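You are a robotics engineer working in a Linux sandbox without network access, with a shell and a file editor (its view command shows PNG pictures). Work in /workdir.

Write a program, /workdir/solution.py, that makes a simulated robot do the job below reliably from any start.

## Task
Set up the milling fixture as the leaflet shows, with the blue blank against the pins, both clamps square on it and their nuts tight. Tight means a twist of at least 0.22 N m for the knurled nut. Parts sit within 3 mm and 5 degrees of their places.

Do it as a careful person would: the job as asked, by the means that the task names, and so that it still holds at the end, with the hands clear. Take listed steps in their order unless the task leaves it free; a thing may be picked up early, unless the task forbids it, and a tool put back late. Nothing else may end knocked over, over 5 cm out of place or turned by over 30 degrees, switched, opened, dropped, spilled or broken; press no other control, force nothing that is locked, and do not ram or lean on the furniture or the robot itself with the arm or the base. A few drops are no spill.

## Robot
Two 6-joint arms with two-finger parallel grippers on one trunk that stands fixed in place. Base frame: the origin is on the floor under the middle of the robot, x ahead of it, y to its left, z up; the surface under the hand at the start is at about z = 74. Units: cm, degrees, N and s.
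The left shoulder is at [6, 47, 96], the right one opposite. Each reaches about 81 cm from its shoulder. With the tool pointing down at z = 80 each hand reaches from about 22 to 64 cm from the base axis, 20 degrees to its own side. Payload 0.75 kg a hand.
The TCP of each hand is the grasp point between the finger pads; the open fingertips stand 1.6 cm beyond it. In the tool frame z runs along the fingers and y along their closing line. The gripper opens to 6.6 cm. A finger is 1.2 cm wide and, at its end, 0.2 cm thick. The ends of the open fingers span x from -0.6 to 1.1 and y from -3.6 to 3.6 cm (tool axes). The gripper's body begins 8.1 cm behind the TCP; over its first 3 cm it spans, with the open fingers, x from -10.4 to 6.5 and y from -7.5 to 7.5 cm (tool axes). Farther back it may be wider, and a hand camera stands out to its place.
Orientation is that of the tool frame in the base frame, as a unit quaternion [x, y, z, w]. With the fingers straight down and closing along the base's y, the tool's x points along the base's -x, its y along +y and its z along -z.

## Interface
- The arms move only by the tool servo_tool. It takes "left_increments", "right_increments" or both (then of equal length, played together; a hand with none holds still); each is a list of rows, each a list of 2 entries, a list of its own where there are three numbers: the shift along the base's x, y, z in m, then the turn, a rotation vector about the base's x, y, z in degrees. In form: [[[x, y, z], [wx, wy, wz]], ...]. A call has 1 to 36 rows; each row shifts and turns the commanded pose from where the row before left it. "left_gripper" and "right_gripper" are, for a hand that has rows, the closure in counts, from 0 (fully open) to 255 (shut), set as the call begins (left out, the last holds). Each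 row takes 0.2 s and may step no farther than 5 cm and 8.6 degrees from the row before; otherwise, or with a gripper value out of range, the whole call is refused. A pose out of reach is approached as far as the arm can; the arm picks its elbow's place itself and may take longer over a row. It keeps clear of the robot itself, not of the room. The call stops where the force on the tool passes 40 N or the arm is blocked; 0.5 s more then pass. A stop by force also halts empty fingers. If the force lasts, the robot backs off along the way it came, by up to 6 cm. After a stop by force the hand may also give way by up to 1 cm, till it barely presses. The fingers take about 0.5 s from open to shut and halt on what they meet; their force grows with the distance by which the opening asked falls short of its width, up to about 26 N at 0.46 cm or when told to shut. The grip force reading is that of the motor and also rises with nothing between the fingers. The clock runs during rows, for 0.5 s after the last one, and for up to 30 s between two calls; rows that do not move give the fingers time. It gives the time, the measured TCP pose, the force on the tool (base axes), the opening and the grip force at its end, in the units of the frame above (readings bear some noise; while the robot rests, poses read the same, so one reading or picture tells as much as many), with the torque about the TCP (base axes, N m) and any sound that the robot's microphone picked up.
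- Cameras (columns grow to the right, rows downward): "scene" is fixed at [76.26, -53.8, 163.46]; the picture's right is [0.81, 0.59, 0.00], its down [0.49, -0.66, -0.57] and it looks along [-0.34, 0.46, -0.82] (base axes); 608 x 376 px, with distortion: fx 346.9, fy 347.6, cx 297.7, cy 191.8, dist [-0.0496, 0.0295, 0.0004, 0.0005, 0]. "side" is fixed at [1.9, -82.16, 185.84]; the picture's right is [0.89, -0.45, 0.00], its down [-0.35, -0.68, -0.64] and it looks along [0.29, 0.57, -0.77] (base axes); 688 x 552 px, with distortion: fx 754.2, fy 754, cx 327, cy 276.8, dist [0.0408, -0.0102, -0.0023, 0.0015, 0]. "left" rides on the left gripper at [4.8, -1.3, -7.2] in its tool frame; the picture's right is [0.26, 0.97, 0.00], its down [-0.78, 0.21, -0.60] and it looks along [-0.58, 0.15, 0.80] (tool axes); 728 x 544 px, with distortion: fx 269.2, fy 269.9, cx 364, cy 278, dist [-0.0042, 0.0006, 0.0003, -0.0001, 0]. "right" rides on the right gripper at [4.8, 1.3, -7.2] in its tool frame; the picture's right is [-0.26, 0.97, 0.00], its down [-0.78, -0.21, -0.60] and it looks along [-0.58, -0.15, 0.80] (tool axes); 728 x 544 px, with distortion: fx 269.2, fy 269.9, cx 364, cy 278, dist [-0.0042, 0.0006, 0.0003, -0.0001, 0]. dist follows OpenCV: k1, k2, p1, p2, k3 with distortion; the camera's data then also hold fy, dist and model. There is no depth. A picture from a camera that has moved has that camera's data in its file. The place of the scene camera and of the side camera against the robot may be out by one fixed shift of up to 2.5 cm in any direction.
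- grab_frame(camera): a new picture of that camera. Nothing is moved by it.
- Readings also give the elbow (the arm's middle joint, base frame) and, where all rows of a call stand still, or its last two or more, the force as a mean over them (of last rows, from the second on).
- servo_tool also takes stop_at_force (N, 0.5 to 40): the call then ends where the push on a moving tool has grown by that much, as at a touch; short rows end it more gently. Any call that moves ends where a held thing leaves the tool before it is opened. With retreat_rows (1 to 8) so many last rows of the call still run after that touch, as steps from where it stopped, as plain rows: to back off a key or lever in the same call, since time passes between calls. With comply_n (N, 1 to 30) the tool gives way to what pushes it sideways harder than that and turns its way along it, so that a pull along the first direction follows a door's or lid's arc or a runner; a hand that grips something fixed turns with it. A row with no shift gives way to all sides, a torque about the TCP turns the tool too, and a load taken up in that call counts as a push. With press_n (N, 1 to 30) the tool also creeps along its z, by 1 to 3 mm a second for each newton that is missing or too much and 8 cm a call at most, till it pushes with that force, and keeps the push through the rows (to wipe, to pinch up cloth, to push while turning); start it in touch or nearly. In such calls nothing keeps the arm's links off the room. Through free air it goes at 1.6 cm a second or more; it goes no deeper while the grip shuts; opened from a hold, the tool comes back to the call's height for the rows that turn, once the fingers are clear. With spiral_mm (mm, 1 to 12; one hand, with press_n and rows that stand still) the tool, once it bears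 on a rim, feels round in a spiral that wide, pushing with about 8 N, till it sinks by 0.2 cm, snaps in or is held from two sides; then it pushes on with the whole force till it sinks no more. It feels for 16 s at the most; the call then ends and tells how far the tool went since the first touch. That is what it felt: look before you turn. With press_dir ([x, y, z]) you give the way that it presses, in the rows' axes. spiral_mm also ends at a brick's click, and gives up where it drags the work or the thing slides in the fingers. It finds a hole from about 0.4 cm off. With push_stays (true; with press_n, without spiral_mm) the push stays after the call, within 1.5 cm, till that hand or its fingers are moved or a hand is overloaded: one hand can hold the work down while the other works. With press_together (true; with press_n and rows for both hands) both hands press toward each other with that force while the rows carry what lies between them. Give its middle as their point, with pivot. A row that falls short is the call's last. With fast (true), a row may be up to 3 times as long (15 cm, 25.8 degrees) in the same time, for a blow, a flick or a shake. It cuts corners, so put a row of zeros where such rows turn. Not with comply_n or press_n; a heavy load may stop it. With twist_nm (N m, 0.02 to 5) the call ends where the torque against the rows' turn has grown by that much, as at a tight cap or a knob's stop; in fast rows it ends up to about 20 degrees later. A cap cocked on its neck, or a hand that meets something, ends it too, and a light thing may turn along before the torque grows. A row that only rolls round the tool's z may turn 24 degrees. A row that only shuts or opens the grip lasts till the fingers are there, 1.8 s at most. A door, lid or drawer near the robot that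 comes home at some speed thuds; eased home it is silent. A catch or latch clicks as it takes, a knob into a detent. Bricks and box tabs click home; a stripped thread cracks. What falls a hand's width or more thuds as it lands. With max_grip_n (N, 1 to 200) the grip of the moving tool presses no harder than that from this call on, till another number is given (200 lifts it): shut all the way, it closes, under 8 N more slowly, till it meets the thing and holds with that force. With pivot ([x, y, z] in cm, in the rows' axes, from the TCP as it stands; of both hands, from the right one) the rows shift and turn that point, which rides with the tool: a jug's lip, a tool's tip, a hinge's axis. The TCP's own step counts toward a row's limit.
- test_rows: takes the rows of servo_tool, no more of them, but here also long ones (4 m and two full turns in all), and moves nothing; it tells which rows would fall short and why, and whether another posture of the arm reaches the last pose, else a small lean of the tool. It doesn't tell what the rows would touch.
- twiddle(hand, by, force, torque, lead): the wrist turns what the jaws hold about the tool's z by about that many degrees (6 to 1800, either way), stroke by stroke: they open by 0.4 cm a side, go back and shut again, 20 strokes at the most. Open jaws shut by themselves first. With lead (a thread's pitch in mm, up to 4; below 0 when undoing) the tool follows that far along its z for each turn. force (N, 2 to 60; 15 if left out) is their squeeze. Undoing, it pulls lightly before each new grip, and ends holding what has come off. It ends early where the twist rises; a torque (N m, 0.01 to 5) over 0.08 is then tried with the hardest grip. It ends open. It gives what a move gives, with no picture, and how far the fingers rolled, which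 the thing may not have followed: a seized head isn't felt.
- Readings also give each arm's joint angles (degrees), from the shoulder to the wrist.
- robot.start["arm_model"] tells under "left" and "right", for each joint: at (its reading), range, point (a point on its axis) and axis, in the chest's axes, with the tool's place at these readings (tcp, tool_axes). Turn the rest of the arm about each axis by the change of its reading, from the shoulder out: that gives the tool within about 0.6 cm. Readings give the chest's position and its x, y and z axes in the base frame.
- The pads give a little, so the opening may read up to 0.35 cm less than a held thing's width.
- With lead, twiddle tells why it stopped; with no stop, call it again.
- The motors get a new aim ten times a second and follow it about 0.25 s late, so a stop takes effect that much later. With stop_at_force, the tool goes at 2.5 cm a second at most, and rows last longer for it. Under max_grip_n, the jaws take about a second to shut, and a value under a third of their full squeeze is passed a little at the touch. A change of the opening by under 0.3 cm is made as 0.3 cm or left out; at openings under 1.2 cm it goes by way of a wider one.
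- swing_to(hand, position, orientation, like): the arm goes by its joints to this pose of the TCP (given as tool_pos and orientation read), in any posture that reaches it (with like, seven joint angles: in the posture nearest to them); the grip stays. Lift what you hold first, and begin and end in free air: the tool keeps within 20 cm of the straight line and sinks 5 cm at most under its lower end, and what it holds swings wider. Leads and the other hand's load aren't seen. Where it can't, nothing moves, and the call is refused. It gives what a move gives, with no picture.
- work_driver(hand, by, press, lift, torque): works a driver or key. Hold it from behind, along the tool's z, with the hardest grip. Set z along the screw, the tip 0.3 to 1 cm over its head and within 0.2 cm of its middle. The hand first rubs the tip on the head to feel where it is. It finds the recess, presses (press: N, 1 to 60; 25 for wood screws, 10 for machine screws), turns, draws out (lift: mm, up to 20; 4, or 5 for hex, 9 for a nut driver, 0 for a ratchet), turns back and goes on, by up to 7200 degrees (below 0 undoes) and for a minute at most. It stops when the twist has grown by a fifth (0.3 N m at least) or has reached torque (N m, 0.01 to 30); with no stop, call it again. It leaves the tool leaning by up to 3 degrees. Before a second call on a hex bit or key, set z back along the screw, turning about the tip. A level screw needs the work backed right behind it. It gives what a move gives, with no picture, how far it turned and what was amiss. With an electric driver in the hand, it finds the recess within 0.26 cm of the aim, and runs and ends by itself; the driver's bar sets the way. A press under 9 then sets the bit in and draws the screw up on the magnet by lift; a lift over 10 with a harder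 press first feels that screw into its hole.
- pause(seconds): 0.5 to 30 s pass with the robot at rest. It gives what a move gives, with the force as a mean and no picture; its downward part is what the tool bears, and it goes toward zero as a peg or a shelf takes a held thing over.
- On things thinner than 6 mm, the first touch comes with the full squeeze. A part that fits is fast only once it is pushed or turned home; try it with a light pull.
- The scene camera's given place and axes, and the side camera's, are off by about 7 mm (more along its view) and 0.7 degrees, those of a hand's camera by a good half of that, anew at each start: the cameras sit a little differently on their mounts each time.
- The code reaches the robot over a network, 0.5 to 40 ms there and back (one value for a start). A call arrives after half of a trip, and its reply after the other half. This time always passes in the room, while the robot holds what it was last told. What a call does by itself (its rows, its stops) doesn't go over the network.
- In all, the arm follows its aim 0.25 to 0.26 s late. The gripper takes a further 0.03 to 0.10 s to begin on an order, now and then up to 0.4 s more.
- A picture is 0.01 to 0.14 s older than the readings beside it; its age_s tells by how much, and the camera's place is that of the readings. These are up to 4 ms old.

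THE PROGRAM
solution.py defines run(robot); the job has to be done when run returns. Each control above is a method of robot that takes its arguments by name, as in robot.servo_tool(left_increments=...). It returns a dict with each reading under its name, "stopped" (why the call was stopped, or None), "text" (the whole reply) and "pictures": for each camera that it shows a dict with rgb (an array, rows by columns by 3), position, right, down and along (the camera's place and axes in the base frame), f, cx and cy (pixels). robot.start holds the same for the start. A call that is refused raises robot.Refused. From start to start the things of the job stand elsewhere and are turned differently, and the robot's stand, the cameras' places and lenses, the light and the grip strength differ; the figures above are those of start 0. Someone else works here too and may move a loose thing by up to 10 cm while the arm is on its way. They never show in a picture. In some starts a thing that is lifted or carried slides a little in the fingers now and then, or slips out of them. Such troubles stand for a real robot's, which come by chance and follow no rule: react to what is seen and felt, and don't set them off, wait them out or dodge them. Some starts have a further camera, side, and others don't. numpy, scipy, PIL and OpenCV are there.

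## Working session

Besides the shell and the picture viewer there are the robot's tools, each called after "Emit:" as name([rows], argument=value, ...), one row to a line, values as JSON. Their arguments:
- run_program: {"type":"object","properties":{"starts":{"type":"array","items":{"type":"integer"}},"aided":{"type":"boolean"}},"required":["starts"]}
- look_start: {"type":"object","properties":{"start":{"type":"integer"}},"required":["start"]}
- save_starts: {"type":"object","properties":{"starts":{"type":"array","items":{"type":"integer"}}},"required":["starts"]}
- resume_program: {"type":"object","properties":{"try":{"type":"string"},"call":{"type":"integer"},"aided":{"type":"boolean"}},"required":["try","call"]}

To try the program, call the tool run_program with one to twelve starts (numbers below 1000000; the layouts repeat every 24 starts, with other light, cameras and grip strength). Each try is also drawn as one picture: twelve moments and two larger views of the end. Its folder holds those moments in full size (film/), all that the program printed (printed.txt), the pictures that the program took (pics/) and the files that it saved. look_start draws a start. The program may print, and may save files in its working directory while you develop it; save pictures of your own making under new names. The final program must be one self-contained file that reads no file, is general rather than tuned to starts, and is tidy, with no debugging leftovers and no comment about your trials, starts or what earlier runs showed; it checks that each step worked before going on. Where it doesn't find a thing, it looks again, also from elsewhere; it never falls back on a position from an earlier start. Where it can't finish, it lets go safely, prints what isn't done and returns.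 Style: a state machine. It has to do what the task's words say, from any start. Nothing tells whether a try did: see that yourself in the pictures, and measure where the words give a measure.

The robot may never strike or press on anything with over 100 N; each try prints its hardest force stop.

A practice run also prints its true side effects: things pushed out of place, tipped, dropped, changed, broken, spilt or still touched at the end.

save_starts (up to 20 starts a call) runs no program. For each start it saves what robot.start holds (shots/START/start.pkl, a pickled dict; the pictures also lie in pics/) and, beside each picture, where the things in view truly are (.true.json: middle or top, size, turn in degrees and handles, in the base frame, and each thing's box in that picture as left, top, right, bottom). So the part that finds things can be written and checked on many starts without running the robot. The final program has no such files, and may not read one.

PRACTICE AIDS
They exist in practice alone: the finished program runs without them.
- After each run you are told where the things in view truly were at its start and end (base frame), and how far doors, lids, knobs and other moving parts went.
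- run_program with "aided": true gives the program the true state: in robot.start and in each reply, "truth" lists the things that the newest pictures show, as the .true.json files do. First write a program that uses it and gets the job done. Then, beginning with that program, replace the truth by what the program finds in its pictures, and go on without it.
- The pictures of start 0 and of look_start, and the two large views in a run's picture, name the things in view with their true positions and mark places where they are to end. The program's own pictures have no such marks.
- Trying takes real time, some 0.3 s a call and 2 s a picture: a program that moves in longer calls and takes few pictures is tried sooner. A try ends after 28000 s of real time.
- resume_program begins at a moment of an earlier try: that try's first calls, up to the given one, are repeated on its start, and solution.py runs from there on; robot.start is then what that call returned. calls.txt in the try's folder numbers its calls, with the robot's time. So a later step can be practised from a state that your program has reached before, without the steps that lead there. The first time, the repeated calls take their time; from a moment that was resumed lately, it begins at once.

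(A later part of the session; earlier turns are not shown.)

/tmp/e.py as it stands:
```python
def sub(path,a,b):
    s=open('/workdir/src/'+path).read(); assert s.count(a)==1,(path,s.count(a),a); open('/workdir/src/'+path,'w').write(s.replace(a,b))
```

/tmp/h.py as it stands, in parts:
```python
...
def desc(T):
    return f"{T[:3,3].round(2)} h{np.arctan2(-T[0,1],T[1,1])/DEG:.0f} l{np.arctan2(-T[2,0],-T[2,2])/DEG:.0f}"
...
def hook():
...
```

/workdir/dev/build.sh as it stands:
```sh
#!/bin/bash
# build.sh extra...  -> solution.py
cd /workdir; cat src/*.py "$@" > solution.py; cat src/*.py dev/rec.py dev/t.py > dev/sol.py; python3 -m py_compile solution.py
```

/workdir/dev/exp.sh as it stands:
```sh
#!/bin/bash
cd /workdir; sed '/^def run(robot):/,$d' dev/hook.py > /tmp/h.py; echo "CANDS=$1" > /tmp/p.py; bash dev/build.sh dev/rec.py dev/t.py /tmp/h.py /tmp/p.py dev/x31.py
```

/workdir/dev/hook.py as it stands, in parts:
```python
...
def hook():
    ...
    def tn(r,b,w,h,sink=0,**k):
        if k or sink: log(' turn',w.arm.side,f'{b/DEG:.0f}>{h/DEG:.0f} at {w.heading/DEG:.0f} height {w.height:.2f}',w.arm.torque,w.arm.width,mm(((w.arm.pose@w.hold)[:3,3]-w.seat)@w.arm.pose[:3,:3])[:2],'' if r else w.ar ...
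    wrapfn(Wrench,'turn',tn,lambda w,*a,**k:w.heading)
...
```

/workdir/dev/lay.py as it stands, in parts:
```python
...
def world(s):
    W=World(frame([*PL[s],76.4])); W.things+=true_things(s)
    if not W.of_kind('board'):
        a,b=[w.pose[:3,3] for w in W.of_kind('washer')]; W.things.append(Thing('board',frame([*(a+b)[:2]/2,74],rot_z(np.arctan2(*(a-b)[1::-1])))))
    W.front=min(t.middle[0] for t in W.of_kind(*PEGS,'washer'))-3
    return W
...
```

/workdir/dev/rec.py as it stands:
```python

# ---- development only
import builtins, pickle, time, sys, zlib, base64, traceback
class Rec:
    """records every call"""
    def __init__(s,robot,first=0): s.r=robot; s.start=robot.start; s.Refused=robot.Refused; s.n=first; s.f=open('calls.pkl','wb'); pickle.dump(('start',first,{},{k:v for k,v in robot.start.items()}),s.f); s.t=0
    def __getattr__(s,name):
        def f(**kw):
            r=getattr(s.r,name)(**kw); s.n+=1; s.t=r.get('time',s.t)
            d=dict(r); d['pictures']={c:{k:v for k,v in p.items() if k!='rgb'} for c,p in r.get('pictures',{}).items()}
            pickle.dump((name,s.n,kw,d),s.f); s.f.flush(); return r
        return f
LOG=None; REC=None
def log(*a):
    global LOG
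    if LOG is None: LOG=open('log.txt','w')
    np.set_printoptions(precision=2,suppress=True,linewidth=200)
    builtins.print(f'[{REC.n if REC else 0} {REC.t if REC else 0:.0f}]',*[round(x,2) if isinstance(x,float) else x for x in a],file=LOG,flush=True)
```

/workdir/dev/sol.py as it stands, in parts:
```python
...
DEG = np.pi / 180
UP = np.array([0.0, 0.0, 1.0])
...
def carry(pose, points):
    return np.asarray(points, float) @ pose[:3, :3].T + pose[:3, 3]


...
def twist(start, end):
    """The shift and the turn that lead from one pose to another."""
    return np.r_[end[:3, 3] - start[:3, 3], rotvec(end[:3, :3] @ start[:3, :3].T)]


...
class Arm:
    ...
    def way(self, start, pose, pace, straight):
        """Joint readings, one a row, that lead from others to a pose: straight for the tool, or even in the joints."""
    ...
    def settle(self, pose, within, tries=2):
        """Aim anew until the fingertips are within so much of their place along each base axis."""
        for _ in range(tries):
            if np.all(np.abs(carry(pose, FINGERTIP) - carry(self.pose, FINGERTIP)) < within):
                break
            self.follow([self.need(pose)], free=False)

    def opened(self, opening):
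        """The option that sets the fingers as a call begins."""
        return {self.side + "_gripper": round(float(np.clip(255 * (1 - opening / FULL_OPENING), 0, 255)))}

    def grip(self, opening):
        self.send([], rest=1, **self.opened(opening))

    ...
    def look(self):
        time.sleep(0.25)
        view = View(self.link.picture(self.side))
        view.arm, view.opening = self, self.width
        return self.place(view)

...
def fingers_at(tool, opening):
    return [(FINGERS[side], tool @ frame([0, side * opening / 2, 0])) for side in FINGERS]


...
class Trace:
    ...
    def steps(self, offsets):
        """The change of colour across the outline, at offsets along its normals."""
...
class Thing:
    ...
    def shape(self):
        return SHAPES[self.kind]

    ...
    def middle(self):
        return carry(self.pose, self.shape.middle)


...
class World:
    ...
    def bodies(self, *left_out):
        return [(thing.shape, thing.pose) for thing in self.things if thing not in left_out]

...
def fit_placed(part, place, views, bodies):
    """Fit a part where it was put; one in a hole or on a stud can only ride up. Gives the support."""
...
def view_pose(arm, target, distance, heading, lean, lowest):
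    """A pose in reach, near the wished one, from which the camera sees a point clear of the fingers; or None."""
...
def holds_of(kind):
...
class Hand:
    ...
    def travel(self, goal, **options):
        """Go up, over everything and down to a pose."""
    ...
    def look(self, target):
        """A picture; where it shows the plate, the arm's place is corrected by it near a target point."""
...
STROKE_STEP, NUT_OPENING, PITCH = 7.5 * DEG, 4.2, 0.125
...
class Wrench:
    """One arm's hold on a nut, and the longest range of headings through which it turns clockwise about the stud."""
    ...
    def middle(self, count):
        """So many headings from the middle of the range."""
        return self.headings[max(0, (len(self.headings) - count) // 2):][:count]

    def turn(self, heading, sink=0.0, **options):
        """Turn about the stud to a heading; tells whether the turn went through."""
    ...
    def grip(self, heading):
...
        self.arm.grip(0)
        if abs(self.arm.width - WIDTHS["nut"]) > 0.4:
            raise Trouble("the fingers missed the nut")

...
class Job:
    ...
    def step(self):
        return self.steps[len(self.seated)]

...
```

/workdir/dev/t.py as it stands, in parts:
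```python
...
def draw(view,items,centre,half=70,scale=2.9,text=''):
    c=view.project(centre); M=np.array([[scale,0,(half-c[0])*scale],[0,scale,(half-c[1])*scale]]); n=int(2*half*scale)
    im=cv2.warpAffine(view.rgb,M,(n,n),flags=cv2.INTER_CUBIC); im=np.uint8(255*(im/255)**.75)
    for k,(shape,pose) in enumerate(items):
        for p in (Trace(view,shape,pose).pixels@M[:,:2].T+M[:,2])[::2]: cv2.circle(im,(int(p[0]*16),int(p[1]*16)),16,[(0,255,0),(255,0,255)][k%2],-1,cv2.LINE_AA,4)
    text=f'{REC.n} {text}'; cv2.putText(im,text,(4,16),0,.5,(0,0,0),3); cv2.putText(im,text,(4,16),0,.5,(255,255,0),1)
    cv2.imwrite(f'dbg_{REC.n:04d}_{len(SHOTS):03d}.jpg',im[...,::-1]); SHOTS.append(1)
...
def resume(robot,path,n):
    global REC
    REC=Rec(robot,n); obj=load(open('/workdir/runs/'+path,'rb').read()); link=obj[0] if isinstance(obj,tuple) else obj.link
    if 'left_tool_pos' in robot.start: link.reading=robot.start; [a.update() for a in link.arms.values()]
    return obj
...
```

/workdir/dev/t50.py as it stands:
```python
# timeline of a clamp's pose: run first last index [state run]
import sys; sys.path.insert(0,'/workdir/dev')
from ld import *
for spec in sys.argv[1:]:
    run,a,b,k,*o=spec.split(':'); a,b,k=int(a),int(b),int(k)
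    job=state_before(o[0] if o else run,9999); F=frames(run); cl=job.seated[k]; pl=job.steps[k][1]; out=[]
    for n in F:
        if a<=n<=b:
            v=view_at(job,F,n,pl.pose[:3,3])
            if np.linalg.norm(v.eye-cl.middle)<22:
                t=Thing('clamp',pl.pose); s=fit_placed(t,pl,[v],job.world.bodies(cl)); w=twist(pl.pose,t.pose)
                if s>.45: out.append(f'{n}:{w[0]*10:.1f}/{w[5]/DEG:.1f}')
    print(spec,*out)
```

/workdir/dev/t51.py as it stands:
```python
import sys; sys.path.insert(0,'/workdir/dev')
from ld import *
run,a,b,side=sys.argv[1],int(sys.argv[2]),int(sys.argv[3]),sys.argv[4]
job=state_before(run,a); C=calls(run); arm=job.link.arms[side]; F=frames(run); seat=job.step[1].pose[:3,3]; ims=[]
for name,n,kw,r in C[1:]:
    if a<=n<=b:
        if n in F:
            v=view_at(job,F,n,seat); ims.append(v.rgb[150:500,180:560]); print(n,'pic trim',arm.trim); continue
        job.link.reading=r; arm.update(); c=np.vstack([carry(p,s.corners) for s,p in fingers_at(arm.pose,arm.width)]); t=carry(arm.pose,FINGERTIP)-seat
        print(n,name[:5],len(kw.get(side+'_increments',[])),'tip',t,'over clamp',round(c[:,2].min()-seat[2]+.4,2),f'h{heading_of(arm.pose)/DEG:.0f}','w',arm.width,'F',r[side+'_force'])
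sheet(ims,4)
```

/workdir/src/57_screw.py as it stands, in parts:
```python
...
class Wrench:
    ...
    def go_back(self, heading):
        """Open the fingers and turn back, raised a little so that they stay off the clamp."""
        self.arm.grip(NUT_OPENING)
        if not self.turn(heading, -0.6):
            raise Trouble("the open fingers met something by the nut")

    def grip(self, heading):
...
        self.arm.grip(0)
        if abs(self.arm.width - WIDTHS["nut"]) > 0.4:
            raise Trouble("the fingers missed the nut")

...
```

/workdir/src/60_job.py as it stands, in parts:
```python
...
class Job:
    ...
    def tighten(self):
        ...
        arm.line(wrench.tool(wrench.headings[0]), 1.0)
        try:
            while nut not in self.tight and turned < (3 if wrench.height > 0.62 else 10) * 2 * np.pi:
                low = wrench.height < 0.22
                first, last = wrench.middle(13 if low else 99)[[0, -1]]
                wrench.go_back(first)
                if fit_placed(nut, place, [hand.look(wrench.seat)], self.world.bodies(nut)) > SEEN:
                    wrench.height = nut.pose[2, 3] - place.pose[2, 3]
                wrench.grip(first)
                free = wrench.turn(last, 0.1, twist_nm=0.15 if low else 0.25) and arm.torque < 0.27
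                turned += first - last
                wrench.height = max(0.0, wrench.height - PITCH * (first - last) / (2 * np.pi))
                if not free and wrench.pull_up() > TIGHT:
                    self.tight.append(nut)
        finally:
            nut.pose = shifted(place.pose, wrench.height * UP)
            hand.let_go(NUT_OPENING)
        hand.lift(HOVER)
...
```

```bash
cd /workdir; cut -c1-150 runs/040_start71/log.txt | awk 'NR<14 || /turn|short|NOTE/' | head -90; cd dev; sed -i 's/^    job=state_before(o\[0\] if o else run,9999)/    job=state_before(o[0] if o else run,9999)/' t50.py; python3 t50.py 040_start71:578:900:10
```

```text
[578 0] ('035_start71', 578, {}, 15)
[580 916]  at [-2.6 -0.1 -3.6]
[583 919]  turn left -6>-5 at -5 height 0.75 0.04 4.17 [-10.2   0.5] 
[584 919]  see PLACED1 nut 0.63 [-0.   0.1  7.5] 0.0
[588 924]  turn left -5>-80 at -80 height 0.75 0.05 2.88 [-4.5  0.8] 
[590 928]  turn left -80>-5 at -5 height 0.73 -0.02 4.19 [-6.9 -0.1] 
[591 928]  see PLACED1 nut 0.66 [-0.  -0.   7.4] 0.0
[594 934]  turn left -5>-80 at -80 height 0.74 0.06 2.86 [-5.5  0.6] 
[596 938]  turn left -81>-5 at -6 height 0.71 -0.03 4.17 [-6.  -0.3] 
[597 938]  see PLACED1 nut 0.64 [-0.   0.1  7.1] 0.0
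[600 942]  turn left -5>-80 at -80 height 0.71 0.06 2.86 [-3.2  0.5] 
[602 946]  turn left -80>-5 at -6 height 0.68 -0.03 4.17 [-5.6 -0.1] 
[603 946]  see PLACED1 nut 0.66 [-0.  -0.   6.9] 0.0
[608 952]  turn left -5>-80 at -80 height 0.69 0.07 2.88 [-1.   0.6] 
[610 956]  turn left -80>-5 at -5 height 0.67 -0.06 4.19 [-5.5  0.8] 
[614 961]  turn left -5>-80 at -80 height 0.66 0.09 2.86 [-4.6  0.7] 
[616 964]  turn left -80>-5 at -6 height 0.64 -0.04 4.15 [-5.6  0.1] 
[622 971]  turn left -5>-80 at -80 height 0.62 0.12 2.9 [-2.6  0.3] 
[624 974]  turn left -80>-5 at -6 height 0.60 -0.04 4.2 [-5.5  0.8] 
[629 980]  turn left -5>-80 at -80 height 0.61 0.07 2.83 [-3.   0.9] 
[631 984]  turn left -81>-5 at -6 height 0.58 -0.03 4.24 [-5.1  0.9] 
[636 989]  turn left -5>-80 at -80 height 0.58 0.04 2.9 [-1.5  0.5] 
[638 993]  turn left -81>-5 at -6 height 0.56 -0.06 4.2 [-4.4  0.3] 
[643 998]  turn left -5>-80 at -80 height 0.55 0.06 2.83 [-1.7  0.4] 
[645 1002]  turn left -81>-5 at -6 height 0.53 -0.03 4.23 [-5.1  0.1] 
[649 1007]  turn left -5>-80 at -80 height 0.54 0.06 2.9 [-3.3  0.8] 
[651 1010]  turn left -81>-5 at -6 height 0.52 -0.04 4.2 [-4.7  0.4] 
[655 1015]  turn left -5>-80 at -80 height 0.51 0.08 2.83 [-2.1  0.8] 
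[657 1019]  turn left -81>-5 at -6 height 0.48 -0.05 4.23 [-4.1  0.7] 
[661 1024]  turn left -5>-80 at -80 height 0.46 0.11 2.9 [-2.2  0.6] 
[663 1028]  turn left -80>-5 at -6 height 0.44 -0.09 4.2 [-4.3 -0.1] 
[668 1034]  turn left -5>-80 at -80 height 0.44 0.1 2.83 [-2.1  0.9] 
[670 1037]  turn left -81>-5 at -6 height 0.42 -0.03 4.24 [-4.3  0.2] 
[674 1042]  turn left -5>-80 at -80 height 0.40 0.05 2.9 [-0.8  0.2] 
[676 1045]  turn left -80>-5 at -6 height 0.38 -0.02 4.2 [-3.8  0.8] 
[682 1052]  turn left -5>-80 at -81 height 0.38 0.1 2.83 [-1.9  0.9] 
[684 1055]  turn left -80>-5 at -5 height 0.36 -0.05 4.14 [-3.5 -0.1] 
[688 1060]  turn left -5>-80 at -80 height 0.36 0.06 2.9 [-2.3  0.5] 
[690 1064]  turn left -80>-5 at -6 height 0.33 -0.01 4.2 [-3.7  0.4] 
[695 1069]  turn left -5>-80 at -80 height 0.33 0.1 2.83 [-1.   0.7] 
[697 1073]  turn left -80>-5 at -5 height 0.30 -0.04 4.14 [-2.9  0.2] 
[701 1078]  turn left -5>-80 at -80 height 0.31 0.11 2.9 [-2.2  0.7] 
[703 1081]  turn left -80>-5 at -6 height 0.29 -0.06 4.2 [-3.3  0.7] 
[709 1088]  turn left -5>-80 at -80 height 0.28 0.07 2.83 [0.7 1.1] 
[711 1091]  turn left -80>-5 at -6 height 0.26 -0.06 4.14 [-3.2  0.7] 
[717 1098]  turn left -5>-80 at -80 height 0.25 0.08 2.9 [-0.3  0.5] 
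[719 1101]  turn left -80>-5 at -6 height 0.22 -0.03 4.2 [-2.4  0.3] 
[723 1106]  turn left -5>-80 at -81 height 0.22 0.07 2.83 [-1.5  0.8] 
[725 1110]  turn left -81>-5 at -5 height 0.19 -0.04 4.14 [-2.7  1.3] 
[731 1116]  turn left -5>-80 at -80 height 0.20 0.07 2.9 [0.9 0.5] 
[733 1119]  turn left -80>-5 at -6 height 0.18 -0.02 4.19 [-2.1  1.1] 
[737 1125]  turn left -5>-80 at -80 height 0.17 0.08 2.83 [-0.3  0.7] 
[739 1129]  turn left -80>-5 at -6 height 0.14 -0.07 4.14 [-2.6  1.2] 
[745 1136]  turn left -6>-80 at -80 height 0.15 0.06 2.9 [-0.2  0.5] 
[747 1139]  turn left -80>-5 at -6 height 0.13 -0.06 4.19 [-1.5  1. ] 
[750 1144]  turn left -5>-80 at -80 height 0.11 0.05 2.83 [-2.1  0.7] 
[752 1148]  turn left -80>-5 at -6 height 0.08 -0.07 4.14 [-2.   1.3] 
[758 1154]  turn left -5>-80 at -80 height 0.08 0.09 2.9 [-4.2  0.8] 
[760 1157]  turn left -80>-5 at -6 height 0.05 -0.02 4.2 [-1.1  1.1] 
[766 1164]  turn left -6>-80 at -80 height 0.07 0.09 2.83 [1.1 0.6] 
[768 1168]  turn left -80>-5 at -6 height 0.04 -0.06 4.24 [-2.1  1. ] 
[774 1174]  turn left -5>-80 at -80 height 0.04 0.09 2.9 [-0.5  0.9] 
[776 1178]  turn left -80>-5 at -5 height 0.01 -0.05 4.2 [-1.4  1.8] 
[782 1184]  turn left -5>-80 at -49 height 0.01 -0.24 2.83 [1.6 0.3] stopped in row 7 (left hand): the torque grew by the amount 
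[785 1188]  turn left -49>-13 at -13 height 0.00 -0.06 4.24 [-2.2 -1. ] 
[788 1190]  short [0.02, 0.07, 0.05] 4.24 0.1
[790 1192]  turn left -37>-13 at -13 height 0.00 -0.05 4.24 [-2.6  0.1] 
[795 1197]  short [0.26, 0.36, 0.39] 2.83 32.9
[797 1198]  turn left -37>-20 at -20 height 0.00 -0.01 4.24 [-2.5 -0.8] 
[802 1203]  short [0.21, 0.28, 0.39] 2.83 33.6
[804 1205]  turn left -44>-28 at -28 height 0.00 -0.05 4.24 [-3.5 -0.9] 
[809 1209]  short [0.19, 0.31, 0.46] 2.83 32.5
[811 1211]  turn left -52>-35 at -35 height 0.00 0.0 4.14 [-3.3 -1.4] 
[816 1216]  short [0.09, 0.44, 0.6] 2.86 33.0
[818 1219]  turn left -59>-13 at -13 height 0.00 -0.04 4.15 [-2.7 -0.8] 
[825 1224]  short [0.16, 0.53, 0.36] 2.9 32.8
[825 1224]  NOTE pulled up 0.55 [55.82  1.01 82.66] h-36 l35 arc 82.5
040_start71:578:900:10 584:-1.0/0.0 591:-0.8/0.2 597:-0.9/-0.0 603:-0.9/0.0 611:-0.9/0.3 617:-1.0/-0.0 625:-0.9/0.1 632:-0.9/0.2 639:-0.9/0.1 646:-0.8/0.0 652:-0.8/0.2 658:-0.9/0.1 664:-0.9/-0.3 671:-1.0/-0.1 677:-0.9/-0.1 685:-1.0/-0.1 691:-1.0/0.0 698:-0.9/0.2 704:-0.8/0.4 712:-0.8/0.5 720:-0.8/0.5 726:-0.6/1.0 734:-0.5/1.2 740:-0.5/1.3 748:-0.4/1.7 753:-0.4/2.2 761:-0.1/2.3 769:-0.1/2.5 777:-0.3/2.2 828:-0.5/3.3
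```

```bash
cd /workdir; wc -l runs/040_start71/calls.txt; sed -n '717,728p' runs/040_start71/calls.txt | cut -c1-150; cat > dev/x32.py <<'E'
def run(robot):
    job=resume(robot,'035_start71/state_0578.pkz',719); hook(); L,R=job.arms
    for a in job.arms: a.in_step=False
    nut,place=job.part,job.step[1]; world=job.world
    ways=[(Wrench(world,L,nut,place,hold.pose),hold.cost) for hold in holds_of('nut')]
    w=max(ways,key=lambda way:min(len(way[0].headings),30)-6*way[1])[0]; w.height=0.22
    spot=w.seat-0.3*UP
    for h,l in ((75,50),(60,50),(60,45),(50,45),(45,40)):
        tool=view_pose(R,spot,17,h*DEG,l*DEG,world.bench+9.5)
        if tool is not None: break
    log(desc(tool)); job.hands[R].travel(tool,**R.opened(6.6))
    cl=job.seated[10]; pl=job.steps[10][1]
    def see(t):
        v=job.hands[R].look(spot); c=Thing('clamp',pl.pose); s=fit_placed(c,pl,[v],world.bodies(cl)+fingers_at(L.pose,L.width)); d=twist(pl.pose,c.pose)
        low=min(carry(p,s_.corners)[:,2].min() for s_,p in fingers_at(L.pose,L.width))-w.seat[2]+.4
        log('CLAMP',t,f'{s:.2f}',(d[:2]*10).round(2),f'{d[5]/DEG:.2f}',f'finger over clamp {low:.2f}')
        draw(v,[(c.shape,c.pose)]+fingers_at(L.pose,L.width),spot+UP,half=90,scale=3,text=t)
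    first,last=w.middle(13)[[0,-1]]
    for k in range(3):
        see('back'); L.settle(w.tool(first),[.12,.12,.2],3); see('settled'); L.grip(0); see('shut')
        w.turn(last,0.1,twist_nm=.15); see('turned'); L.grip(NUT_OPENING); see('open'); w.turn(first,-.6); w.height-=0.026
    see('back')
E
sed '/^def run(robot):/,$d' dev/hook.py > /tmp/h.py; bash dev/build.sh dev/rec.py dev/t.py /tmp/h.py dev/x32.py
```

```text
828 runs/040_start71/calls.txt
717 1097.7 s servo_tool
718 1098.4 s servo_tool
719 1101.1 s servo_tool
720 1101.3 s grab_frame
721 1102.2 s servo_tool
722 1103.1 s servo_tool
723 1105.6 s servo_tool
724 1106.5 s servo_tool
725 1109.5 s servo_tool
726 1109.7 s grab_frame
727 1110.5 s servo_tool
728 1111.3 s servo_tool
```

Emit:
resume_program(try="040_start71", call=719)

```text
start 71: the program ran to its end; ended at 1140 s after 36 calls; force stops 0; side effects: none; picture: runs/041_start71/film.png
truly, at the start (base frame, cm): rest button middle [42.7, 36.2, 75.3], turned 44.0 degrees; rest button middle [43.0, 13.1, 75.3], turned -77.0 degrees; rest button middle [39.7, 25.6, 75.3], turned -116.0 degrees; locating pin middle [56.8, 40.7, 76.6], turned -98.0 degrees; locating pin middle [56.1, 36.3, 76.6], turned -98.0 degrees; locating pin middle [42.4, 19.0, 75.8], turned -135.0 degrees; heel post middle [68.9, 19.9, 75.9], turned 68.0 degrees; heel post middle [68.9, 14.5, 75.9], turned 104.0 degrees; blued blank middle [73.7, -23.6, 74.6], turned -81.0 degrees; strap clamp middle [60.7, -12.0, 74.6], turned 121.0 degrees; thick washer middle [49.2, -21.8, 75.9], turned -96.0 degrees; strap clamp middle [45.3, -12.5, 74.6], turned -94.0 degrees; thick washer middle [48.5, -27.8, 75.9], turned -96.0 degrees; knurled nut middle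 [39.9, -34.6, 74.8], turned 119.0 degrees; knurled nut middle [57.7, -22.7, 74.8], turned 120.0 degrees; washer board middle [48.9, -24.8, 75.0], turned -96.0 degrees
truly, at the end (base frame, cm): locating pin middle [50.0, -1.0, 76.8], turned -165.0 degrees; locating pin middle [50.0, 11.0, 76.8], turned -75.0 degrees; locating pin middle [52.0, 13.0, 76.8], turned -165.0 degrees; heel post middle [60.0, 1.0, 76.9], turned 107.0 degrees; heel post middle [60.0, 9.0, 76.9], turned 59.0 degrees; blued blank middle [52.5, 4.9, 78.2], turned -90.0 degrees; strap clamp middle [57.2, 8.9, 79.4], turned -90.0 degrees; thick washer middle [56.0, 9.0, 80.2], turned -23.0 degrees; strap clamp middle [57.1, 1.0, 79.4], turned -90.0 degrees; thick washer middle [56.0, 1.0, 80.2], turned -37.0 degrees; knurled nut middle [56.0, 1.0, 81.4], turned 113.0 degrees; knurled nut middle [56.0, 9.0, 81.2], turned 112.0 degrees; washer board middle [48.9, -24.8, 75.0], turned -96.0 degrees; milling fixture leaflet middle [90.5, 0.6, 87.3], turned -84.0 degrees; pin stand middle [56.1, 36.3, 75.1], turned -98.0 degrees
```

```bash
cd /workdir; grep -v "PLACED" runs/041_start71/log.txt | cut -c1-150; cat dev/sheet.py; python3 - <<'E'
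import glob,cv2,numpy as np
fs=[f for f in sorted(glob.glob('/workdir/runs/041_start71/dbg_*')) if cv2.imread(f).shape[0]==540][:6]
ims=[cv2.imread(f) for f in fs]; cv2.imwrite('/tmp/m.png',np.vstack([np.hstack(ims[:3]),np.hstack(ims[3:6])]))
E
```

```text
[719 0] [55.66 -6.51 85.04] h75 l50
[722 1106] CLAMP back 0.71 [-0.62  0.82] 0.59 finger over clamp 1.43
[725 1108] CLAMP settled 0.69 [-0.78  0.57] 0.77 finger over clamp 0.96
[727 1109] CLAMP shut 0.71 [-0.78  0.56] 0.62 finger over clamp 0.93
[728 1112]  turn left -5>-80 at -80 height 0.22 0.07 2.83 [-1.5  0.4] 
[729 1112] CLAMP turned 0.70 [-0.56  0.88] 0.45 finger over clamp 0.94
[731 1114] CLAMP open 0.69 [-0.69  0.85] 0.57 finger over clamp 0.96
[732 1117]  turn left -80>-5 at -6 height 0.22 -0.04 4.24 [-2.9 -0.9] 
[733 1117] CLAMP back 0.70 [-0.84  0.62] 0.70 finger over clamp 1.48
[735 1118] CLAMP settled 0.68 [-0.75  0.56] 0.72 finger over clamp 0.90
[737 1120] CLAMP shut 0.67 [-0.74  0.43] 0.77 finger over clamp 0.92
[738 1123]  turn left -5>-80 at -80 height 0.19 0.08 2.9 [-0.8  0.4] 
[739 1123] CLAMP turned 0.69 [-0.57  1.07] 0.39 finger over clamp 0.93
[741 1125] CLAMP open 0.69 [-0.57  0.9 ] 0.53 finger over clamp 0.90
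[742 1128]  turn left -80>-5 at -5 height 0.19 -0.04 4.19 [-2.8 -0.5] 
[743 1128] CLAMP back 0.69 [-0.88  0.56] 0.64 finger over clamp 1.49
[747 1130] CLAMP settled 0.67 [-0.73  0.5 ] 0.68 finger over clamp 1.55
[749 1132] CLAMP shut 0.66 [-0.75  0.44] 0.70 finger over clamp 1.62
[750 1135]  turn left -5>-80 at -80 height 0.17 0.05 2.83 [-7.4  0.5] 
[751 1135] CLAMP turned 0.66 [-0.69  0.4 ] 0.72 finger over clamp 1.58
[753 1137] CLAMP open 0.65 [-0.71  0.45] 0.69 finger over clamp 1.04
[754 1140]  turn left -80>-5 at -5 height 0.17 0.01 4.21 [-3.1  0. ] 
[755 1140] CLAMP back 0.66 [-0.67  0.36] 0.80 finger over clamp 1.51
import sys,glob,cv2,numpy as np
# sheet.py run first_call last_call [cols] [scale]
run,a,b=sys.argv[1],int(sys.argv[2]),int(sys.argv[3]); cols=int(sys.argv[4]) if len(sys.argv)>4 else 6; sc=float(sys.argv[5]) if len(sys.argv)>5 else 4/cols
fs=[f for f in sorted(glob.glob(f'/workdir/runs/{run}/dbg_*.jpg')) if a<=int(f.split('dbg_')[1][:4])<=b]
ims=[cv2.resize(cv2.imread(f),(int(406*sc),int(406*sc)),interpolation=cv2.INTER_AREA) for f in fs]
while len(ims)%cols: ims.append(ims[0]*0)
cv2.imwrite('/tmp/m.png',np.vstack([np.hstack(ims[i:i+cols]) for i in range(0,len(ims),cols)])); print(len(fs))
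```

View /tmp/m.png

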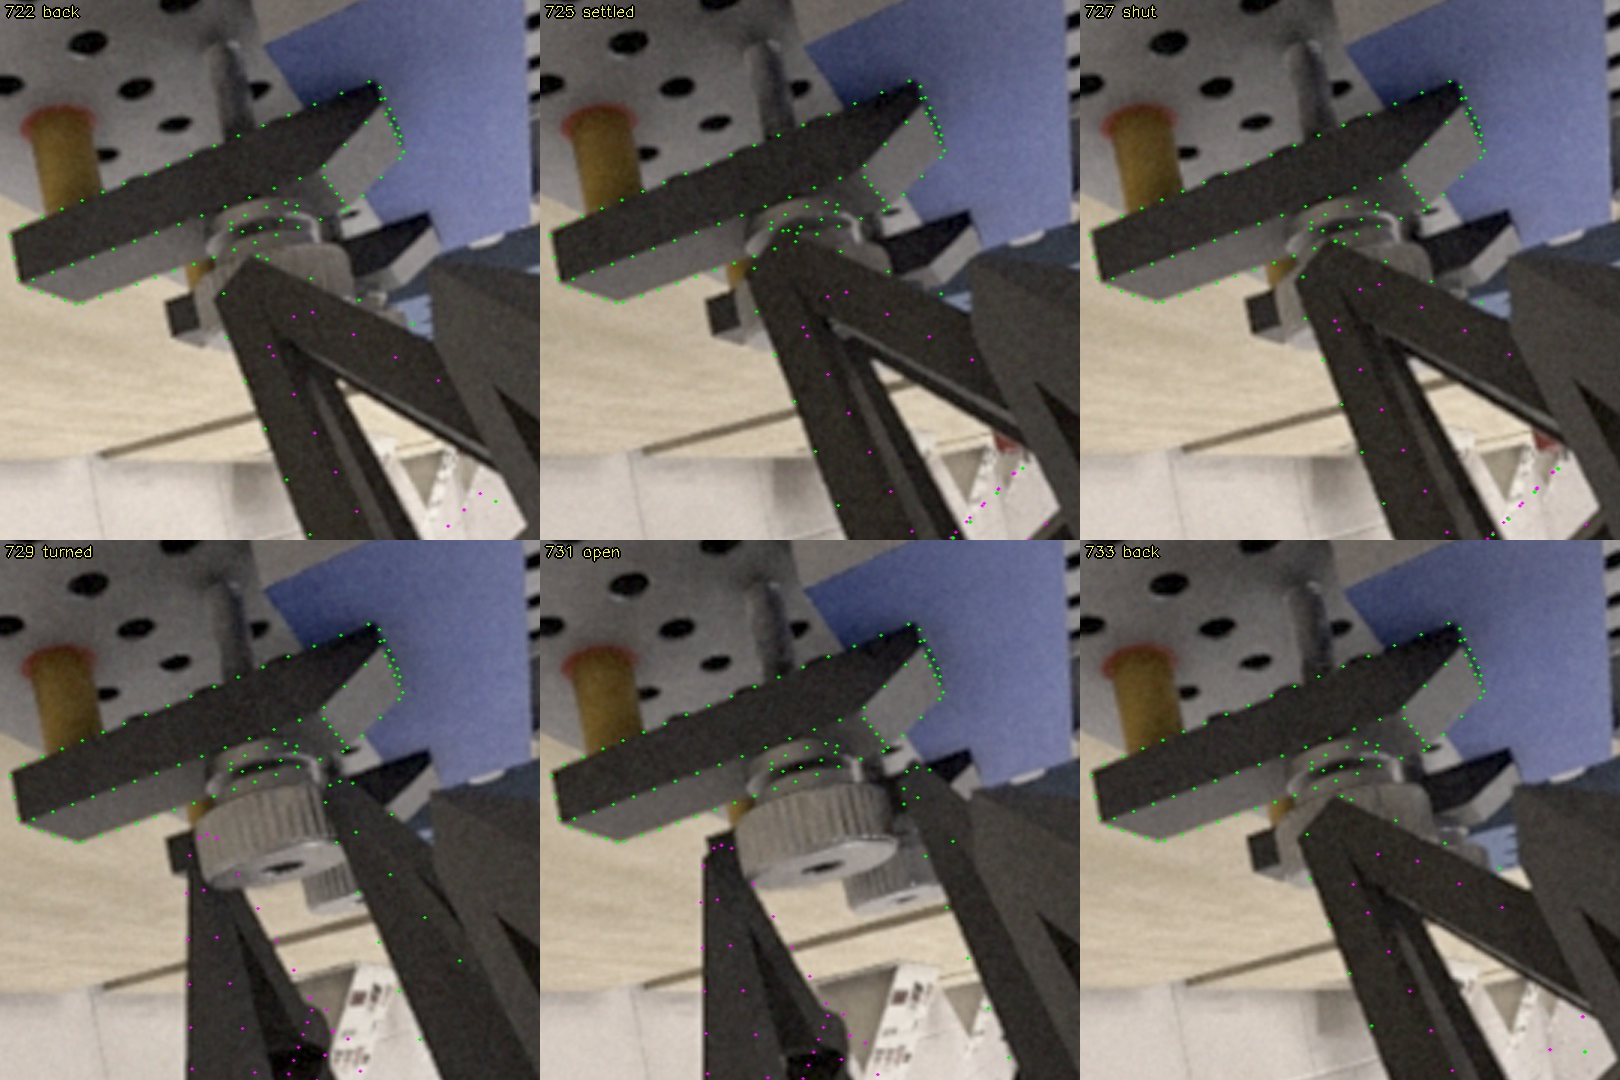

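```bash
cd /workdir/dev; python3 t51.py 040_start71 717 762 left | cut -c1-140
```

```text
717 servo 11 tip [ 0.06 -0.08  1.11] over clamp 0.93 h-80 w 2.9 F [-8.5, 4.6, 1.9]
718 servo 1 tip [ 0.04 -0.03  1.07] over clamp 0.9 h-80 w 4.2 F [-8.3, 5.1, 1.2]
719 servo 11 tip [0.04 0.03 1.57] over clamp 1.4 h-6 w 4.2 F [-6.9, 8.4, 0.1]
720 pic trim [ 0.02 -0.   -0.03]
721 servo 1 tip [0.19 0.06 1.23] over clamp 1.06 h-5 w 4.2 F [-3.5, 3.4, 1.8]
722 servo 1 tip [0.2  0.03 1.2 ] over clamp 1.03 h-5 w 2.85 F [-6.9, 9.1, 1.3]
723 servo 10 tip [ 0.1  -0.14  1.19] over clamp 1.01 h-81 w 2.83 F [-10.1, 7.1, 2.6]
724 servo 1 tip [ 0.24 -0.01  1.16] over clamp 0.98 h-81 w 4.14 F [-2.3, 1.3, 1.2]
725 servo 11 tip [0.1  0.12 1.52] over clamp 1.34 h-5 w 4.14 F [-4.4, 6.4, 1.1]
726 pic trim [ 0.01 -0.01 -0.02]
727 servo 1 tip [0.11 0.09 0.87] over clamp 0.69 h-5 w 4.14 F [-6.9, 7.9, 1.9]
728 servo 1 tip [0.17 0.01 0.97] over clamp 0.8 h-5 w 4.14 F [6.1, -5.9, -2.7]
729 servo 1 tip [0.04 0.07 0.97] over clamp 0.79 h-5 w 4.14 F [8.2, -9.0, -1.3]
730 servo 1 tip [0.03 0.01 0.94] over clamp 0.77 h-5 w 2.9 F [8.6, -9.1, -0.9]
731 servo 10 tip [ 0.05 -0.03  0.94] over clamp 0.76 h-80 w 2.9 F [-11.1, 8.1, 2.6]
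732 servo 1 tip [ 0.26 -0.01  0.78] over clamp 0.6 h-80 w 4.19 F [3.9, -4.3, 0.9]
733 servo 11 tip [0.08 0.1  1.43] over clamp 1.25 h-6 w 4.19 F [-7.3, 8.2, 0.7]
734 pic trim [ 0.01 -0.03 -0.03]
735 servo 1 tip [0.19 0.06 1.05] over clamp 0.88 h-5 w 4.19 F [-3.5, 4.5, 1.5]
736 servo 1 tip [ 0.17 -0.01  0.95] over clamp 0.78 h-5 w 2.85 F [-5.9, 6.9, -0.4]
737 servo 10 tip [ 0.09 -0.19  0.91] over clamp 0.73 h-80 w 2.83 F [-9.1, 5.4, 2.1]
738 servo 1 tip [ 0.21 -0.04  0.93] over clamp 0.75 h-80 w 4.14 F [-3.5, 1.8, 0.9]
739 servo 11 tip [0.14 0.1  1.42] over clamp 1.25 h-6 w 4.14 F [-7.4, 8.9, 0.3]
740 pic trim [ 0.01 -0.01 -0.02]
741 servo 1 tip [0.21 0.15 1.05] over clamp 0.87 h-5 w 4.14 F [-4.1, 5.3, 1.5]
742 servo 1 tip [0.22 0.14 1.03] over clamp 0.85 h-5 w 4.14 F [-4.7, 4.5, 1.6]
743 servo 1 tip [0.22 0.13 1.02] over clamp 0.85 h-5 w 4.14 F [-3.0, 2.6, 1.7]
744 servo 1 tip [ 0.16 -0.    1.  ] over clamp 0.82 h-6 w 2.9 F [-3.4, 4.1, 2.2]
745 servo 10 tip [ 0.06 -0.13  0.98] over clamp 0.8 h-80 w 2.9 F [-8.1, 5.8, 1.5]
746 servo 1 tip [0.13 0.09 0.71] over clamp 0.52 h-80 w 4.19 F [-8.9, 5.9, 1.2]
747 servo 11 tip [0.11 0.09 1.27] over clamp 1.1 h-6 w 4.19 F [-7.3, 8.8, 0.7]
748 pic trim [ 0.01 -0.01 -0.04]
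749 servo 1 tip [0.13 0.02 1.3 ] over clamp 1.13 h-5 w 2.86 F [-3.7, 5.0, 0.2]
750 servo 10 tip [ 0.09 -0.16  1.25] over clamp 1.07 h-80 w 2.83 F [-11.4, 7.2, 5.3]
751 servo 1 tip [0.12 0.   0.77] over clamp 0.6 h-80 w 4.14 F [-8.2, 4.1, 1.7]
752 servo 11 tip [0.14 0.12 1.32] over clamp 1.15 h-6 w 4.14 F [-6.2, 7.7, 0.4]
753 pic trim [ 0.02 -0.04 -0.04]
754 servo 1 tip [0.3  0.04 0.9 ] over clamp 0.73 h-5 w 4.14 F [-2.1, 2.4, 0.9]
755 servo 1 tip [0.2  0.28 0.77] over clamp 0.59 h-5 w 4.14 F [8.1, -9.7, -1.4]
756 servo 1 tip [0.29 0.02 1.44] over clamp 1.25 h-5 w 4.14 F [-1.8, 2.3, -2.3]
757 servo 1 tip [ 0.28 -0.04  1.46] over clamp 1.28 h-5 w 2.9 F [4.9, -6.9, -0.5]
758 servo 11 tip [ 0.12 -0.29  1.43] over clamp 1.24 h-80 w 2.9 F [-10.2, 7.0, 4.9]
759 servo 1 tip [ 0.17 -0.03  0.92] over clamp 0.74 h-80 w 4.2 F [-5.0, 4.0, 1.0]
760 servo 11 tip [0.1  0.1  1.21] over clamp 1.04 h-6 w 4.2 F [-7.5, 8.6, 0.6]
761 pic trim [ 0.02  0.01 -0.04]
762 servo 1 tip [0.16 0.15 0.86] over clamp 0.69 h-5 w 4.2 F [-4.6, 6.8, 1.0]
```

```bash
cd /workdir; cat > /tmp/f.py <<'E'
exec(open('/tmp/e.py').read())
sub('57_screw.py','''        """Open the fingers and turn back, raised a little so that they stay off the clamp."""
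        self.arm.grip(NUT_OPENING)
        if not self.turn(heading, -0.6):
''','''        """Open the fingers and turn back, raised so that they stay off the clamp."""
        self.turn(self.heading, -0.6, **self.arm.opened(NUT_OPENING))
        if not self.turn(heading, -0.5):
''')
sub('57_screw.py','''    def grip(self, heading):
        self.arm.settle(self.tool(heading), [0.12, 0.12, 0.2], 3)''','''    def grip(self, heading, sink=0.0):
        self.arm.settle(self.tool(heading, sink), [0.12, 0.12, 0.2])''')
sub('60_job.py','''                wrench.grip(first)
                free = wrench.turn(last, 0.1,''','''                wrench.grip(first, -0.3)
                free = wrench.turn(last, -0.2,''')
E
python3 /tmp/f.py; sed -i 's/        if k or sink: log/        if "twist_nm" in k or sink>0: log/' dev/hook.py; bash dev/exp.sh "[('035_start71',578,{},15),('035_start69',425,{},13),('030_start47',392,{},13),('035_start67',390,{},13),('035_start70',340,{},14)]"
```

```text
(no output)
```

Emit:
resume_program(try="035_start71", call=578)

```text
start 71: the program ran to its end; ended at 1213 s after 218 calls; force stops 0; side effects: none; picture: runs/042_start71/film.png
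truly, at the start (base frame, cm): rest button middle [42.7, 36.2, 75.3], turned 44.0 degrees; rest button middle [43.0, 13.1, 75.3], turned -77.0 degrees; rest button middle [39.7, 25.6, 75.3], turned -116.0 degrees; locating pin middle [56.8, 40.7, 76.6], turned -98.0 degrees; locating pin middle [56.1, 36.3, 76.6], turned -98.0 degrees; locating pin middle [42.4, 19.0, 75.8], turned -135.0 degrees; heel post middle [68.9, 19.9, 75.9], turned 68.0 degrees; heel post middle [68.9, 14.5, 75.9], turned 104.0 degrees; blued blank middle [73.7, -23.6, 74.6], turned -81.0 degrees; strap clamp middle [60.7, -12.0, 74.6], turned 121.0 degrees; thick washer middle [49.2, -21.8, 75.9], turned -96.0 degrees; strap clamp middle [45.3, -12.5, 74.6], turned -94.0 degrees; thick washer middle [48.5, -27.8, 75.9], turned -96.0 degrees; knurled nut middle [39.9, -34.6, 74.8], turned 119.0 degrees; knurled nut middle [57.7, -22.7, 74.8], turned 120.0 degrees; washer board middle [48.9, -24.8, 75.0], turned -96.0 degrees
truly, at the end (base frame, cm): locating pin middle [50.0, -1.0, 76.8], turned -165.0 degrees; locating pin middle [50.0, 11.0, 76.8], turned -75.0 degrees; locating pin middle [52.0, 13.0, 76.8], turned -165.0 degrees; heel post middle [60.0, 1.0, 76.9], turned 107.0 degrees; heel post middle [60.0, 9.0, 76.9], turned 59.0 degrees; blued blank middle [52.5, 4.9, 78.2], turned -90.0 degrees; strap clamp middle [57.2, 8.9, 79.4], turned -90.0 degrees; thick washer middle [56.0, 9.0, 80.2], turned -23.0 degrees; strap clamp middle [57.0, 0.9, 79.4], turned -90.0 degrees; thick washer middle [56.0, 0.9, 80.2], turned -38.0 degrees; knurled nut middle [56.0, 1.0, 81.2], turned 21.0 degrees; knurled nut middle [56.0, 9.0, 81.2], turned 112.0 degrees; washer board middle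 [48.9, -24.8, 75.0], turned -96.0 degrees; milling fixture leaflet middle [90.5, 0.6, 87.3], turned -84.0 degrees; pin stand middle [56.1, 36.3, 75.1], turned -98.0 degrees
```

```bash
cd /workdir; cut -c1-150 runs/042_start71/log.txt | grep -v PLACED | tail -22; cd dev; python3 t50.py 042_start71:578:900:10;  python3 t51.py 042_start71 720 750 left | cut -c1-140
```

```text
[670 1050]  turn left -5>-80 at -80 height 0.36 0.07 2.9 [-2.6  0.6] 
[675 1059]  turn left -5>-80 at -80 height 0.34 0.06 2.83 [-3.4  0.6] 
[682 1067]  turn left -5>-80 at -80 height 0.30 0.02 2.9 [-2.   0.5] 
[687 1075]  turn left -5>-80 at -80 height 0.27 0.08 2.83 [-3.   0.5] 
[692 1083]  turn left -5>-80 at -80 height 0.26 0.04 2.9 [-3.6  0.4] 
[697 1092]  turn left -5>-80 at -80 height 0.22 0.07 2.83 [-2.7  0.7] 
[704 1102]  turn left -5>-80 at -80 height 0.19 0.08 2.9 [-1.1  0.4] 
[711 1113]  turn left -5>-80 at -80 height 0.17 0.11 2.83 [-1.9  0.5] 
[716 1122]  turn left -5>-80 at -80 height 0.14 0.06 2.9 [-1.4  0.4] 
[723 1130]  turn left -5>-80 at -80 height 0.13 0.05 2.85 [-0.2  0.5] 
[730 1140]  turn left -5>-80 at -80 height 0.11 0.07 2.88 [0.7 0.5] 
[737 1150]  turn left -5>-80 at -80 height 0.07 0.11 2.88 [0.6 0.3] 
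[744 1160]  turn left -5>-80 at -80 height 0.03 0.14 2.85 [ 0.8 -0.1] 
[750 1168]  turn left -6>-80 at -52 height -0.00 -0.2 2.83 [-1.4  0.1] stopped in row 7 (left hand): the torque grew by the amount 
[756 1175]  short [0.06, 0.07, -0.01] 4.23 0.1
[763 1182]  short [0.16, 0.27, 0.43] 2.83 32.8
[771 1189]  short [0.13, 0.28, 0.37] 2.83 33.1
[778 1195]  short [0.14, 0.38, 0.46] 2.83 33.2
[785 1202]  short [0.06, 0.45, 0.57] 2.86 32.6
[793 1210]  short [0.09, 0.52, 0.34] 2.9 33.2
[793 1210]  NOTE pulled up 0.53 [55.73  1.05 82.41] h-36 l35 arc 82.5
[795 1213] tighten -> CHECK
042_start71:578:900:10 584:-0.9/0.1 589:-0.9/0.2 594:-0.9/0.3 600:-0.9/-0.0 607:-0.9/-0.0 613:-1.0/0.1 618:-0.8/0.2 624:-0.9/0.1 629:-1.0/0.1 635:-1.0/0.1 640:-0.8/0.1 645:-1.0/-0.1 650:-0.9/-0.3 656:-0.9/-0.2 661:-0.8/-0.1 667:-0.9/0.1 673:-1.0/0.1 678:-1.0/-0.1 685:-1.0/-0.1 690:-0.9/0.1 695:-1.0/-0.1 700:-1.1/-0.3 707:-0.9/-0.3 714:-1.1/-0.3 719:-0.8/-0.0 726:-0.8/-0.1 733:-0.9/-0.6 740:-1.0/-0.0 747:-1.2/-0.2 796:-1.4/-0.2
720 servo 1 tip [0.06 0.25 1.25] over clamp 1.08 h-6 w 4.19 F [-8.1, 9.3, 0.1]
721 servo 1 tip [0.06 0.24 1.26] over clamp 1.09 h-6 w 4.19 F [-7.6, 8.2, 1.3]
722 servo 1 tip [-0.02  0.04  1.28] over clamp 1.1 h-5 w 2.86 F [-7.4, 8.9, -0.9]
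723 servo 10 tip [0.04 0.04 1.24] over clamp 1.06 h-80 w 2.85 F [-8.3, 4.7, 1.3]
724 servo 1 tip [0.   0.13 1.27] over clamp 1.09 h-80 w 4.15 F [-3.4, 2.9, -1.7]
725 servo 11 tip [0.03 0.19 1.42] over clamp 1.24 h-6 w 4.15 F [-7.6, 8.3, 1.0]
726 pic trim [ 0.    0.   -0.02]
727 servo 1 tip [0.07 0.25 1.15] over clamp 0.97 h-5 w 4.15 F [-7.6, 9.5, 1.4]
728 servo 1 tip [0.07 0.24 1.16] over clamp 0.98 h-5 w 4.15 F [-7.3, 8.8, 1.6]
729 servo 1 tip [-0.05  0.04  1.13] over clamp 0.96 h-5 w 2.9 F [-7.3, 8.8, 0.5]
730 servo 10 tip [0.03 0.08 1.13] over clamp 0.95 h-80 w 2.88 F [-8.1, 4.1, 0.8]
731 servo 1 tip [-0.06  0.15  1.02] over clamp 0.84 h-80 w 4.19 F [-6.3, 5.3, 0.4]
732 servo 11 tip [-0.03  0.25  1.26] over clamp 1.09 h-6 w 4.19 F [-7.2, 8.1, 1.1]
733 pic trim [ 0.   -0.03 -0.03]
734 servo 1 tip [0.08 0.32 1.13] over clamp 0.95 h-5 w 4.19 F [-7.0, 8.0, 1.2]
735 servo 1 tip [0.08 0.29 1.13] over clamp 0.95 h-5 w 4.19 F [-6.9, 7.0, 0.3]
736 servo 1 tip [-0.07  0.01  1.15] over clamp 0.97 h-5 w 2.9 F [-6.9, 6.7, -0.3]
737 servo 10 tip [0.02 0.06 1.13] over clamp 0.95 h-80 w 2.88 F [-7.7, 4.7, 0.7]
738 servo 1 tip [-0.04  0.13  1.07] over clamp 0.89 h-80 w 4.19 F [1.8, -1.7, 0.4]
739 servo 11 tip [-0.06  0.21  1.25] over clamp 1.07 h-6 w 4.19 F [-6.6, 7.8, 1.0]
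740 pic trim [-0.02  0.02 -0.04]
741 servo 1 tip [0.02 0.25 1.18] over clamp 1.0 h-6 w 4.19 F [-7.9, 8.7, 1.1]
742 servo 1 tip [0.04 0.25 1.13] over clamp 0.95 h-6 w 4.19 F [-6.6, 8.1, 1.8]
743 servo 1 tip [-0.08  0.07  1.11] over clamp 0.93 h-5 w 2.86 F [-7.3, 7.8, -0.2]
744 servo 10 tip [-0.02  0.07  1.1 ] over clamp 0.93 h-80 w 2.85 F [-8.7, 4.5, 1.2]
745 servo 1 tip [-0.04  0.17  1.04] over clamp 0.85 h-81 w 4.15 F [2.7, -1.7, 0.3]
746 servo 11 tip [0.   0.25 1.36] over clamp 1.18 h-5 w 4.15 F [-2.9, 3.2, 1.3]
747 pic trim [-0.01 -0.06 -0.06]
748 servo 1 tip [0.09 0.08 1.38] over clamp 1.19 h-6 w 4.15 F [-2.3, 2.2, 1.7]
749 servo 1 tip [ 0.05 -0.02  1.37] over clamp 1.19 h-6 w 2.9 F [-4.3, 6.3, -0.2]
750 servo 10 tip [ 0.03 -0.02  1.32] over clamp 1.15 h-52 w 2.83 F [2.9, -0.6, 5.6]
```

Emit:
resume_program(try="035_start69", call=425)

```text
start 69: the program ran to its end; ended at 684 s after 16 calls; force stops 0; side effects: none; picture: runs/043_start69/film.png
truly, at the start (base frame, cm): rest button middle [30.5, 12.6, 75.3], turned 33.0 degrees; rest button middle [47.0, 48.5, 75.3], turned 118.0 degrees; rest button middle [58.9, 16.7, 75.3], turned -30.0 degrees; locating pin middle [34.3, 24.9, 75.8], turned -78.0 degrees; locating pin middle [28.5, 27.7, 75.8], turned -32.0 degrees; locating pin middle [53.9, 25.6, 75.8], turned 54.0 degrees; heel post middle [65.4, 25.3, 75.9], turned 43.0 degrees; heel post middle [61.0, 3.9, 75.9], turned 175.0 degrees; blued blank middle [67.1, -20.6, 74.6], turned 173.0 degrees; strap clamp middle [54.0, -9.7, 74.6], turned -19.0 degrees; thick washer middle [35.1, -15.8, 75.9], turned -115.0 degrees; strap clamp middle [45.6, -12.3, 74.6], turned 66.0 degrees; thick washer middle [32.5, -21.2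, 75.9], turned -115.0 degrees; knurled nut middle [44.8, -22.7, 74.8], turned 82.0 degrees; knurled nut middle [38.0, -29.2, 74.8], turned 165.0 degrees; washer board middle [33.8, -18.5, 75.0], turned -115.0 degrees
truly, at the end (base frame, cm): rest button middle [44.0, 14.0, 76.3], turned 122.0 degrees; locating pin middle [42.0, 18.1, 76.8], turned 167.0 degrees; locating pin middle [39.9, 16.0, 76.8], turned 105.0 degrees; locating pin middle [40.0, 4.0, 76.8], turned 42.0 degrees; heel post middle [50.0, 6.0, 76.9], turned 35.0 degrees; heel post middle [50.0, 14.0, 76.9], turned 132.0 degrees; blued blank middle [42.5, 9.9, 78.2], turned -90.0 degrees; strap clamp middle [47.3, 13.9, 79.4], turned -90.0 degrees; thick washer middle [46.0, 14.0, 80.2], turned -70.0 degrees; strap clamp middle [47.1, 6.1, 79.4], turned -89.0 degrees; thick washer middle [46.0, 6.0, 80.2], turned -174.0 degrees; knurled nut middle [44.8, -22.7, 74.8], turned 82.0 degrees; knurled nut middle [38.0, -29.2, 74.8], turned 165.0 degrees; pin stand middle [44.0, 37.0, 75.1], turned -90.0 degrees; washer board middle [33.8, -18.5, 75.0], turned -115.0 degrees; milling fixture leaflet middle [78.4, 11.1, 87.3], turned -92.0 degrees
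```

Emit:
resume_program(try="035_start67", call=390)

```text
start 67: the program ran to its end; ended at 660 s after 34 calls; force stops 0; side effects: none; picture: runs/044_start67/film.png
truly, at the start (base frame, cm): rest button middle [37.8, 5.8, 75.3], turned -32.0 degrees; rest button middle [31.7, -2.6, 75.3], turned -89.0 degrees; rest button middle [42.0, 14.5, 75.3], turned 7.0 degrees; locating pin middle [65.2, 30.8, 75.8], turned 52.0 degrees; locating pin middle [52.9, 38.1, 75.8], turned -31.0 degrees; locating pin middle [49.0, 22.5, 76.6], turned -90.0 degrees; heel post middle [59.5, 21.2, 75.9], turned -156.0 degrees; heel post middle [40.8, 38.2, 75.9], turned 178.0 degrees; blued blank middle [70.1, -27.7, 74.6], turned -50.0 degrees; strap clamp middle [54.6, -19.0, 74.6], turned 84.0 degrees; thick washer middle [36.7, -23.6, 75.9], turned -59.0 degrees; strap clamp middle [54.4, -24.8, 74.6], turned -86.0 degrees; thick washer middle [39.8, -28.7, 75.9], turned -59.0 degrees; knurled nut middle [48.8, -33.1, 74.8], turned 23.0 degrees; knurled nut middle [60.0, -29.8, 74.8], turned 2.0 degrees; washer board middle [38.3, -26.2, 75.0], turned -59.0 degrees
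truly, at the end (base frame, cm): rest button middle [49.0, 4.0, 76.3], turned -3.0 degrees; rest button middle [49.0, -4.0, 76.3], turned -136.0 degrees; rest button middle [47.0, 0.0, 76.3], turned 42.0 degrees; locating pin middle [45.0, 6.0, 76.8], turned 75.0 degrees; locating pin middle [45.0, -6.0, 76.8], turned -118.0 degrees; locating pin middle [47.0, 8.0, 76.8], turned -105.0 degrees; heel post middle [55.0, 4.0, 76.9], turned -169.0 degrees; heel post middle [55.0, -4.0, 76.9], turned 90.0 degrees; blued blank middle [47.5, -0.2, 78.2], turned 90.0 degrees; strap clamp middle [52.0, 4.0, 79.4], turned -90.0 degrees; thick washer middle [51.0, 4.0, 80.2], turned 45.0 degrees; strap clamp middle [52.1, -3.9, 79.4], turned -90.0 degrees; thick washer middle [51.1, -4.0, 80.2], turned 1.0 degrees; knurled nut middle [48.8, -33.1, 74.8], turned 23.0 degrees; knurled nut middle [60.0, -29.8, 74.8], turned 2.0 degrees; washer board middle [38.3, -26.2, 75.0], turned -59.0 degrees
```

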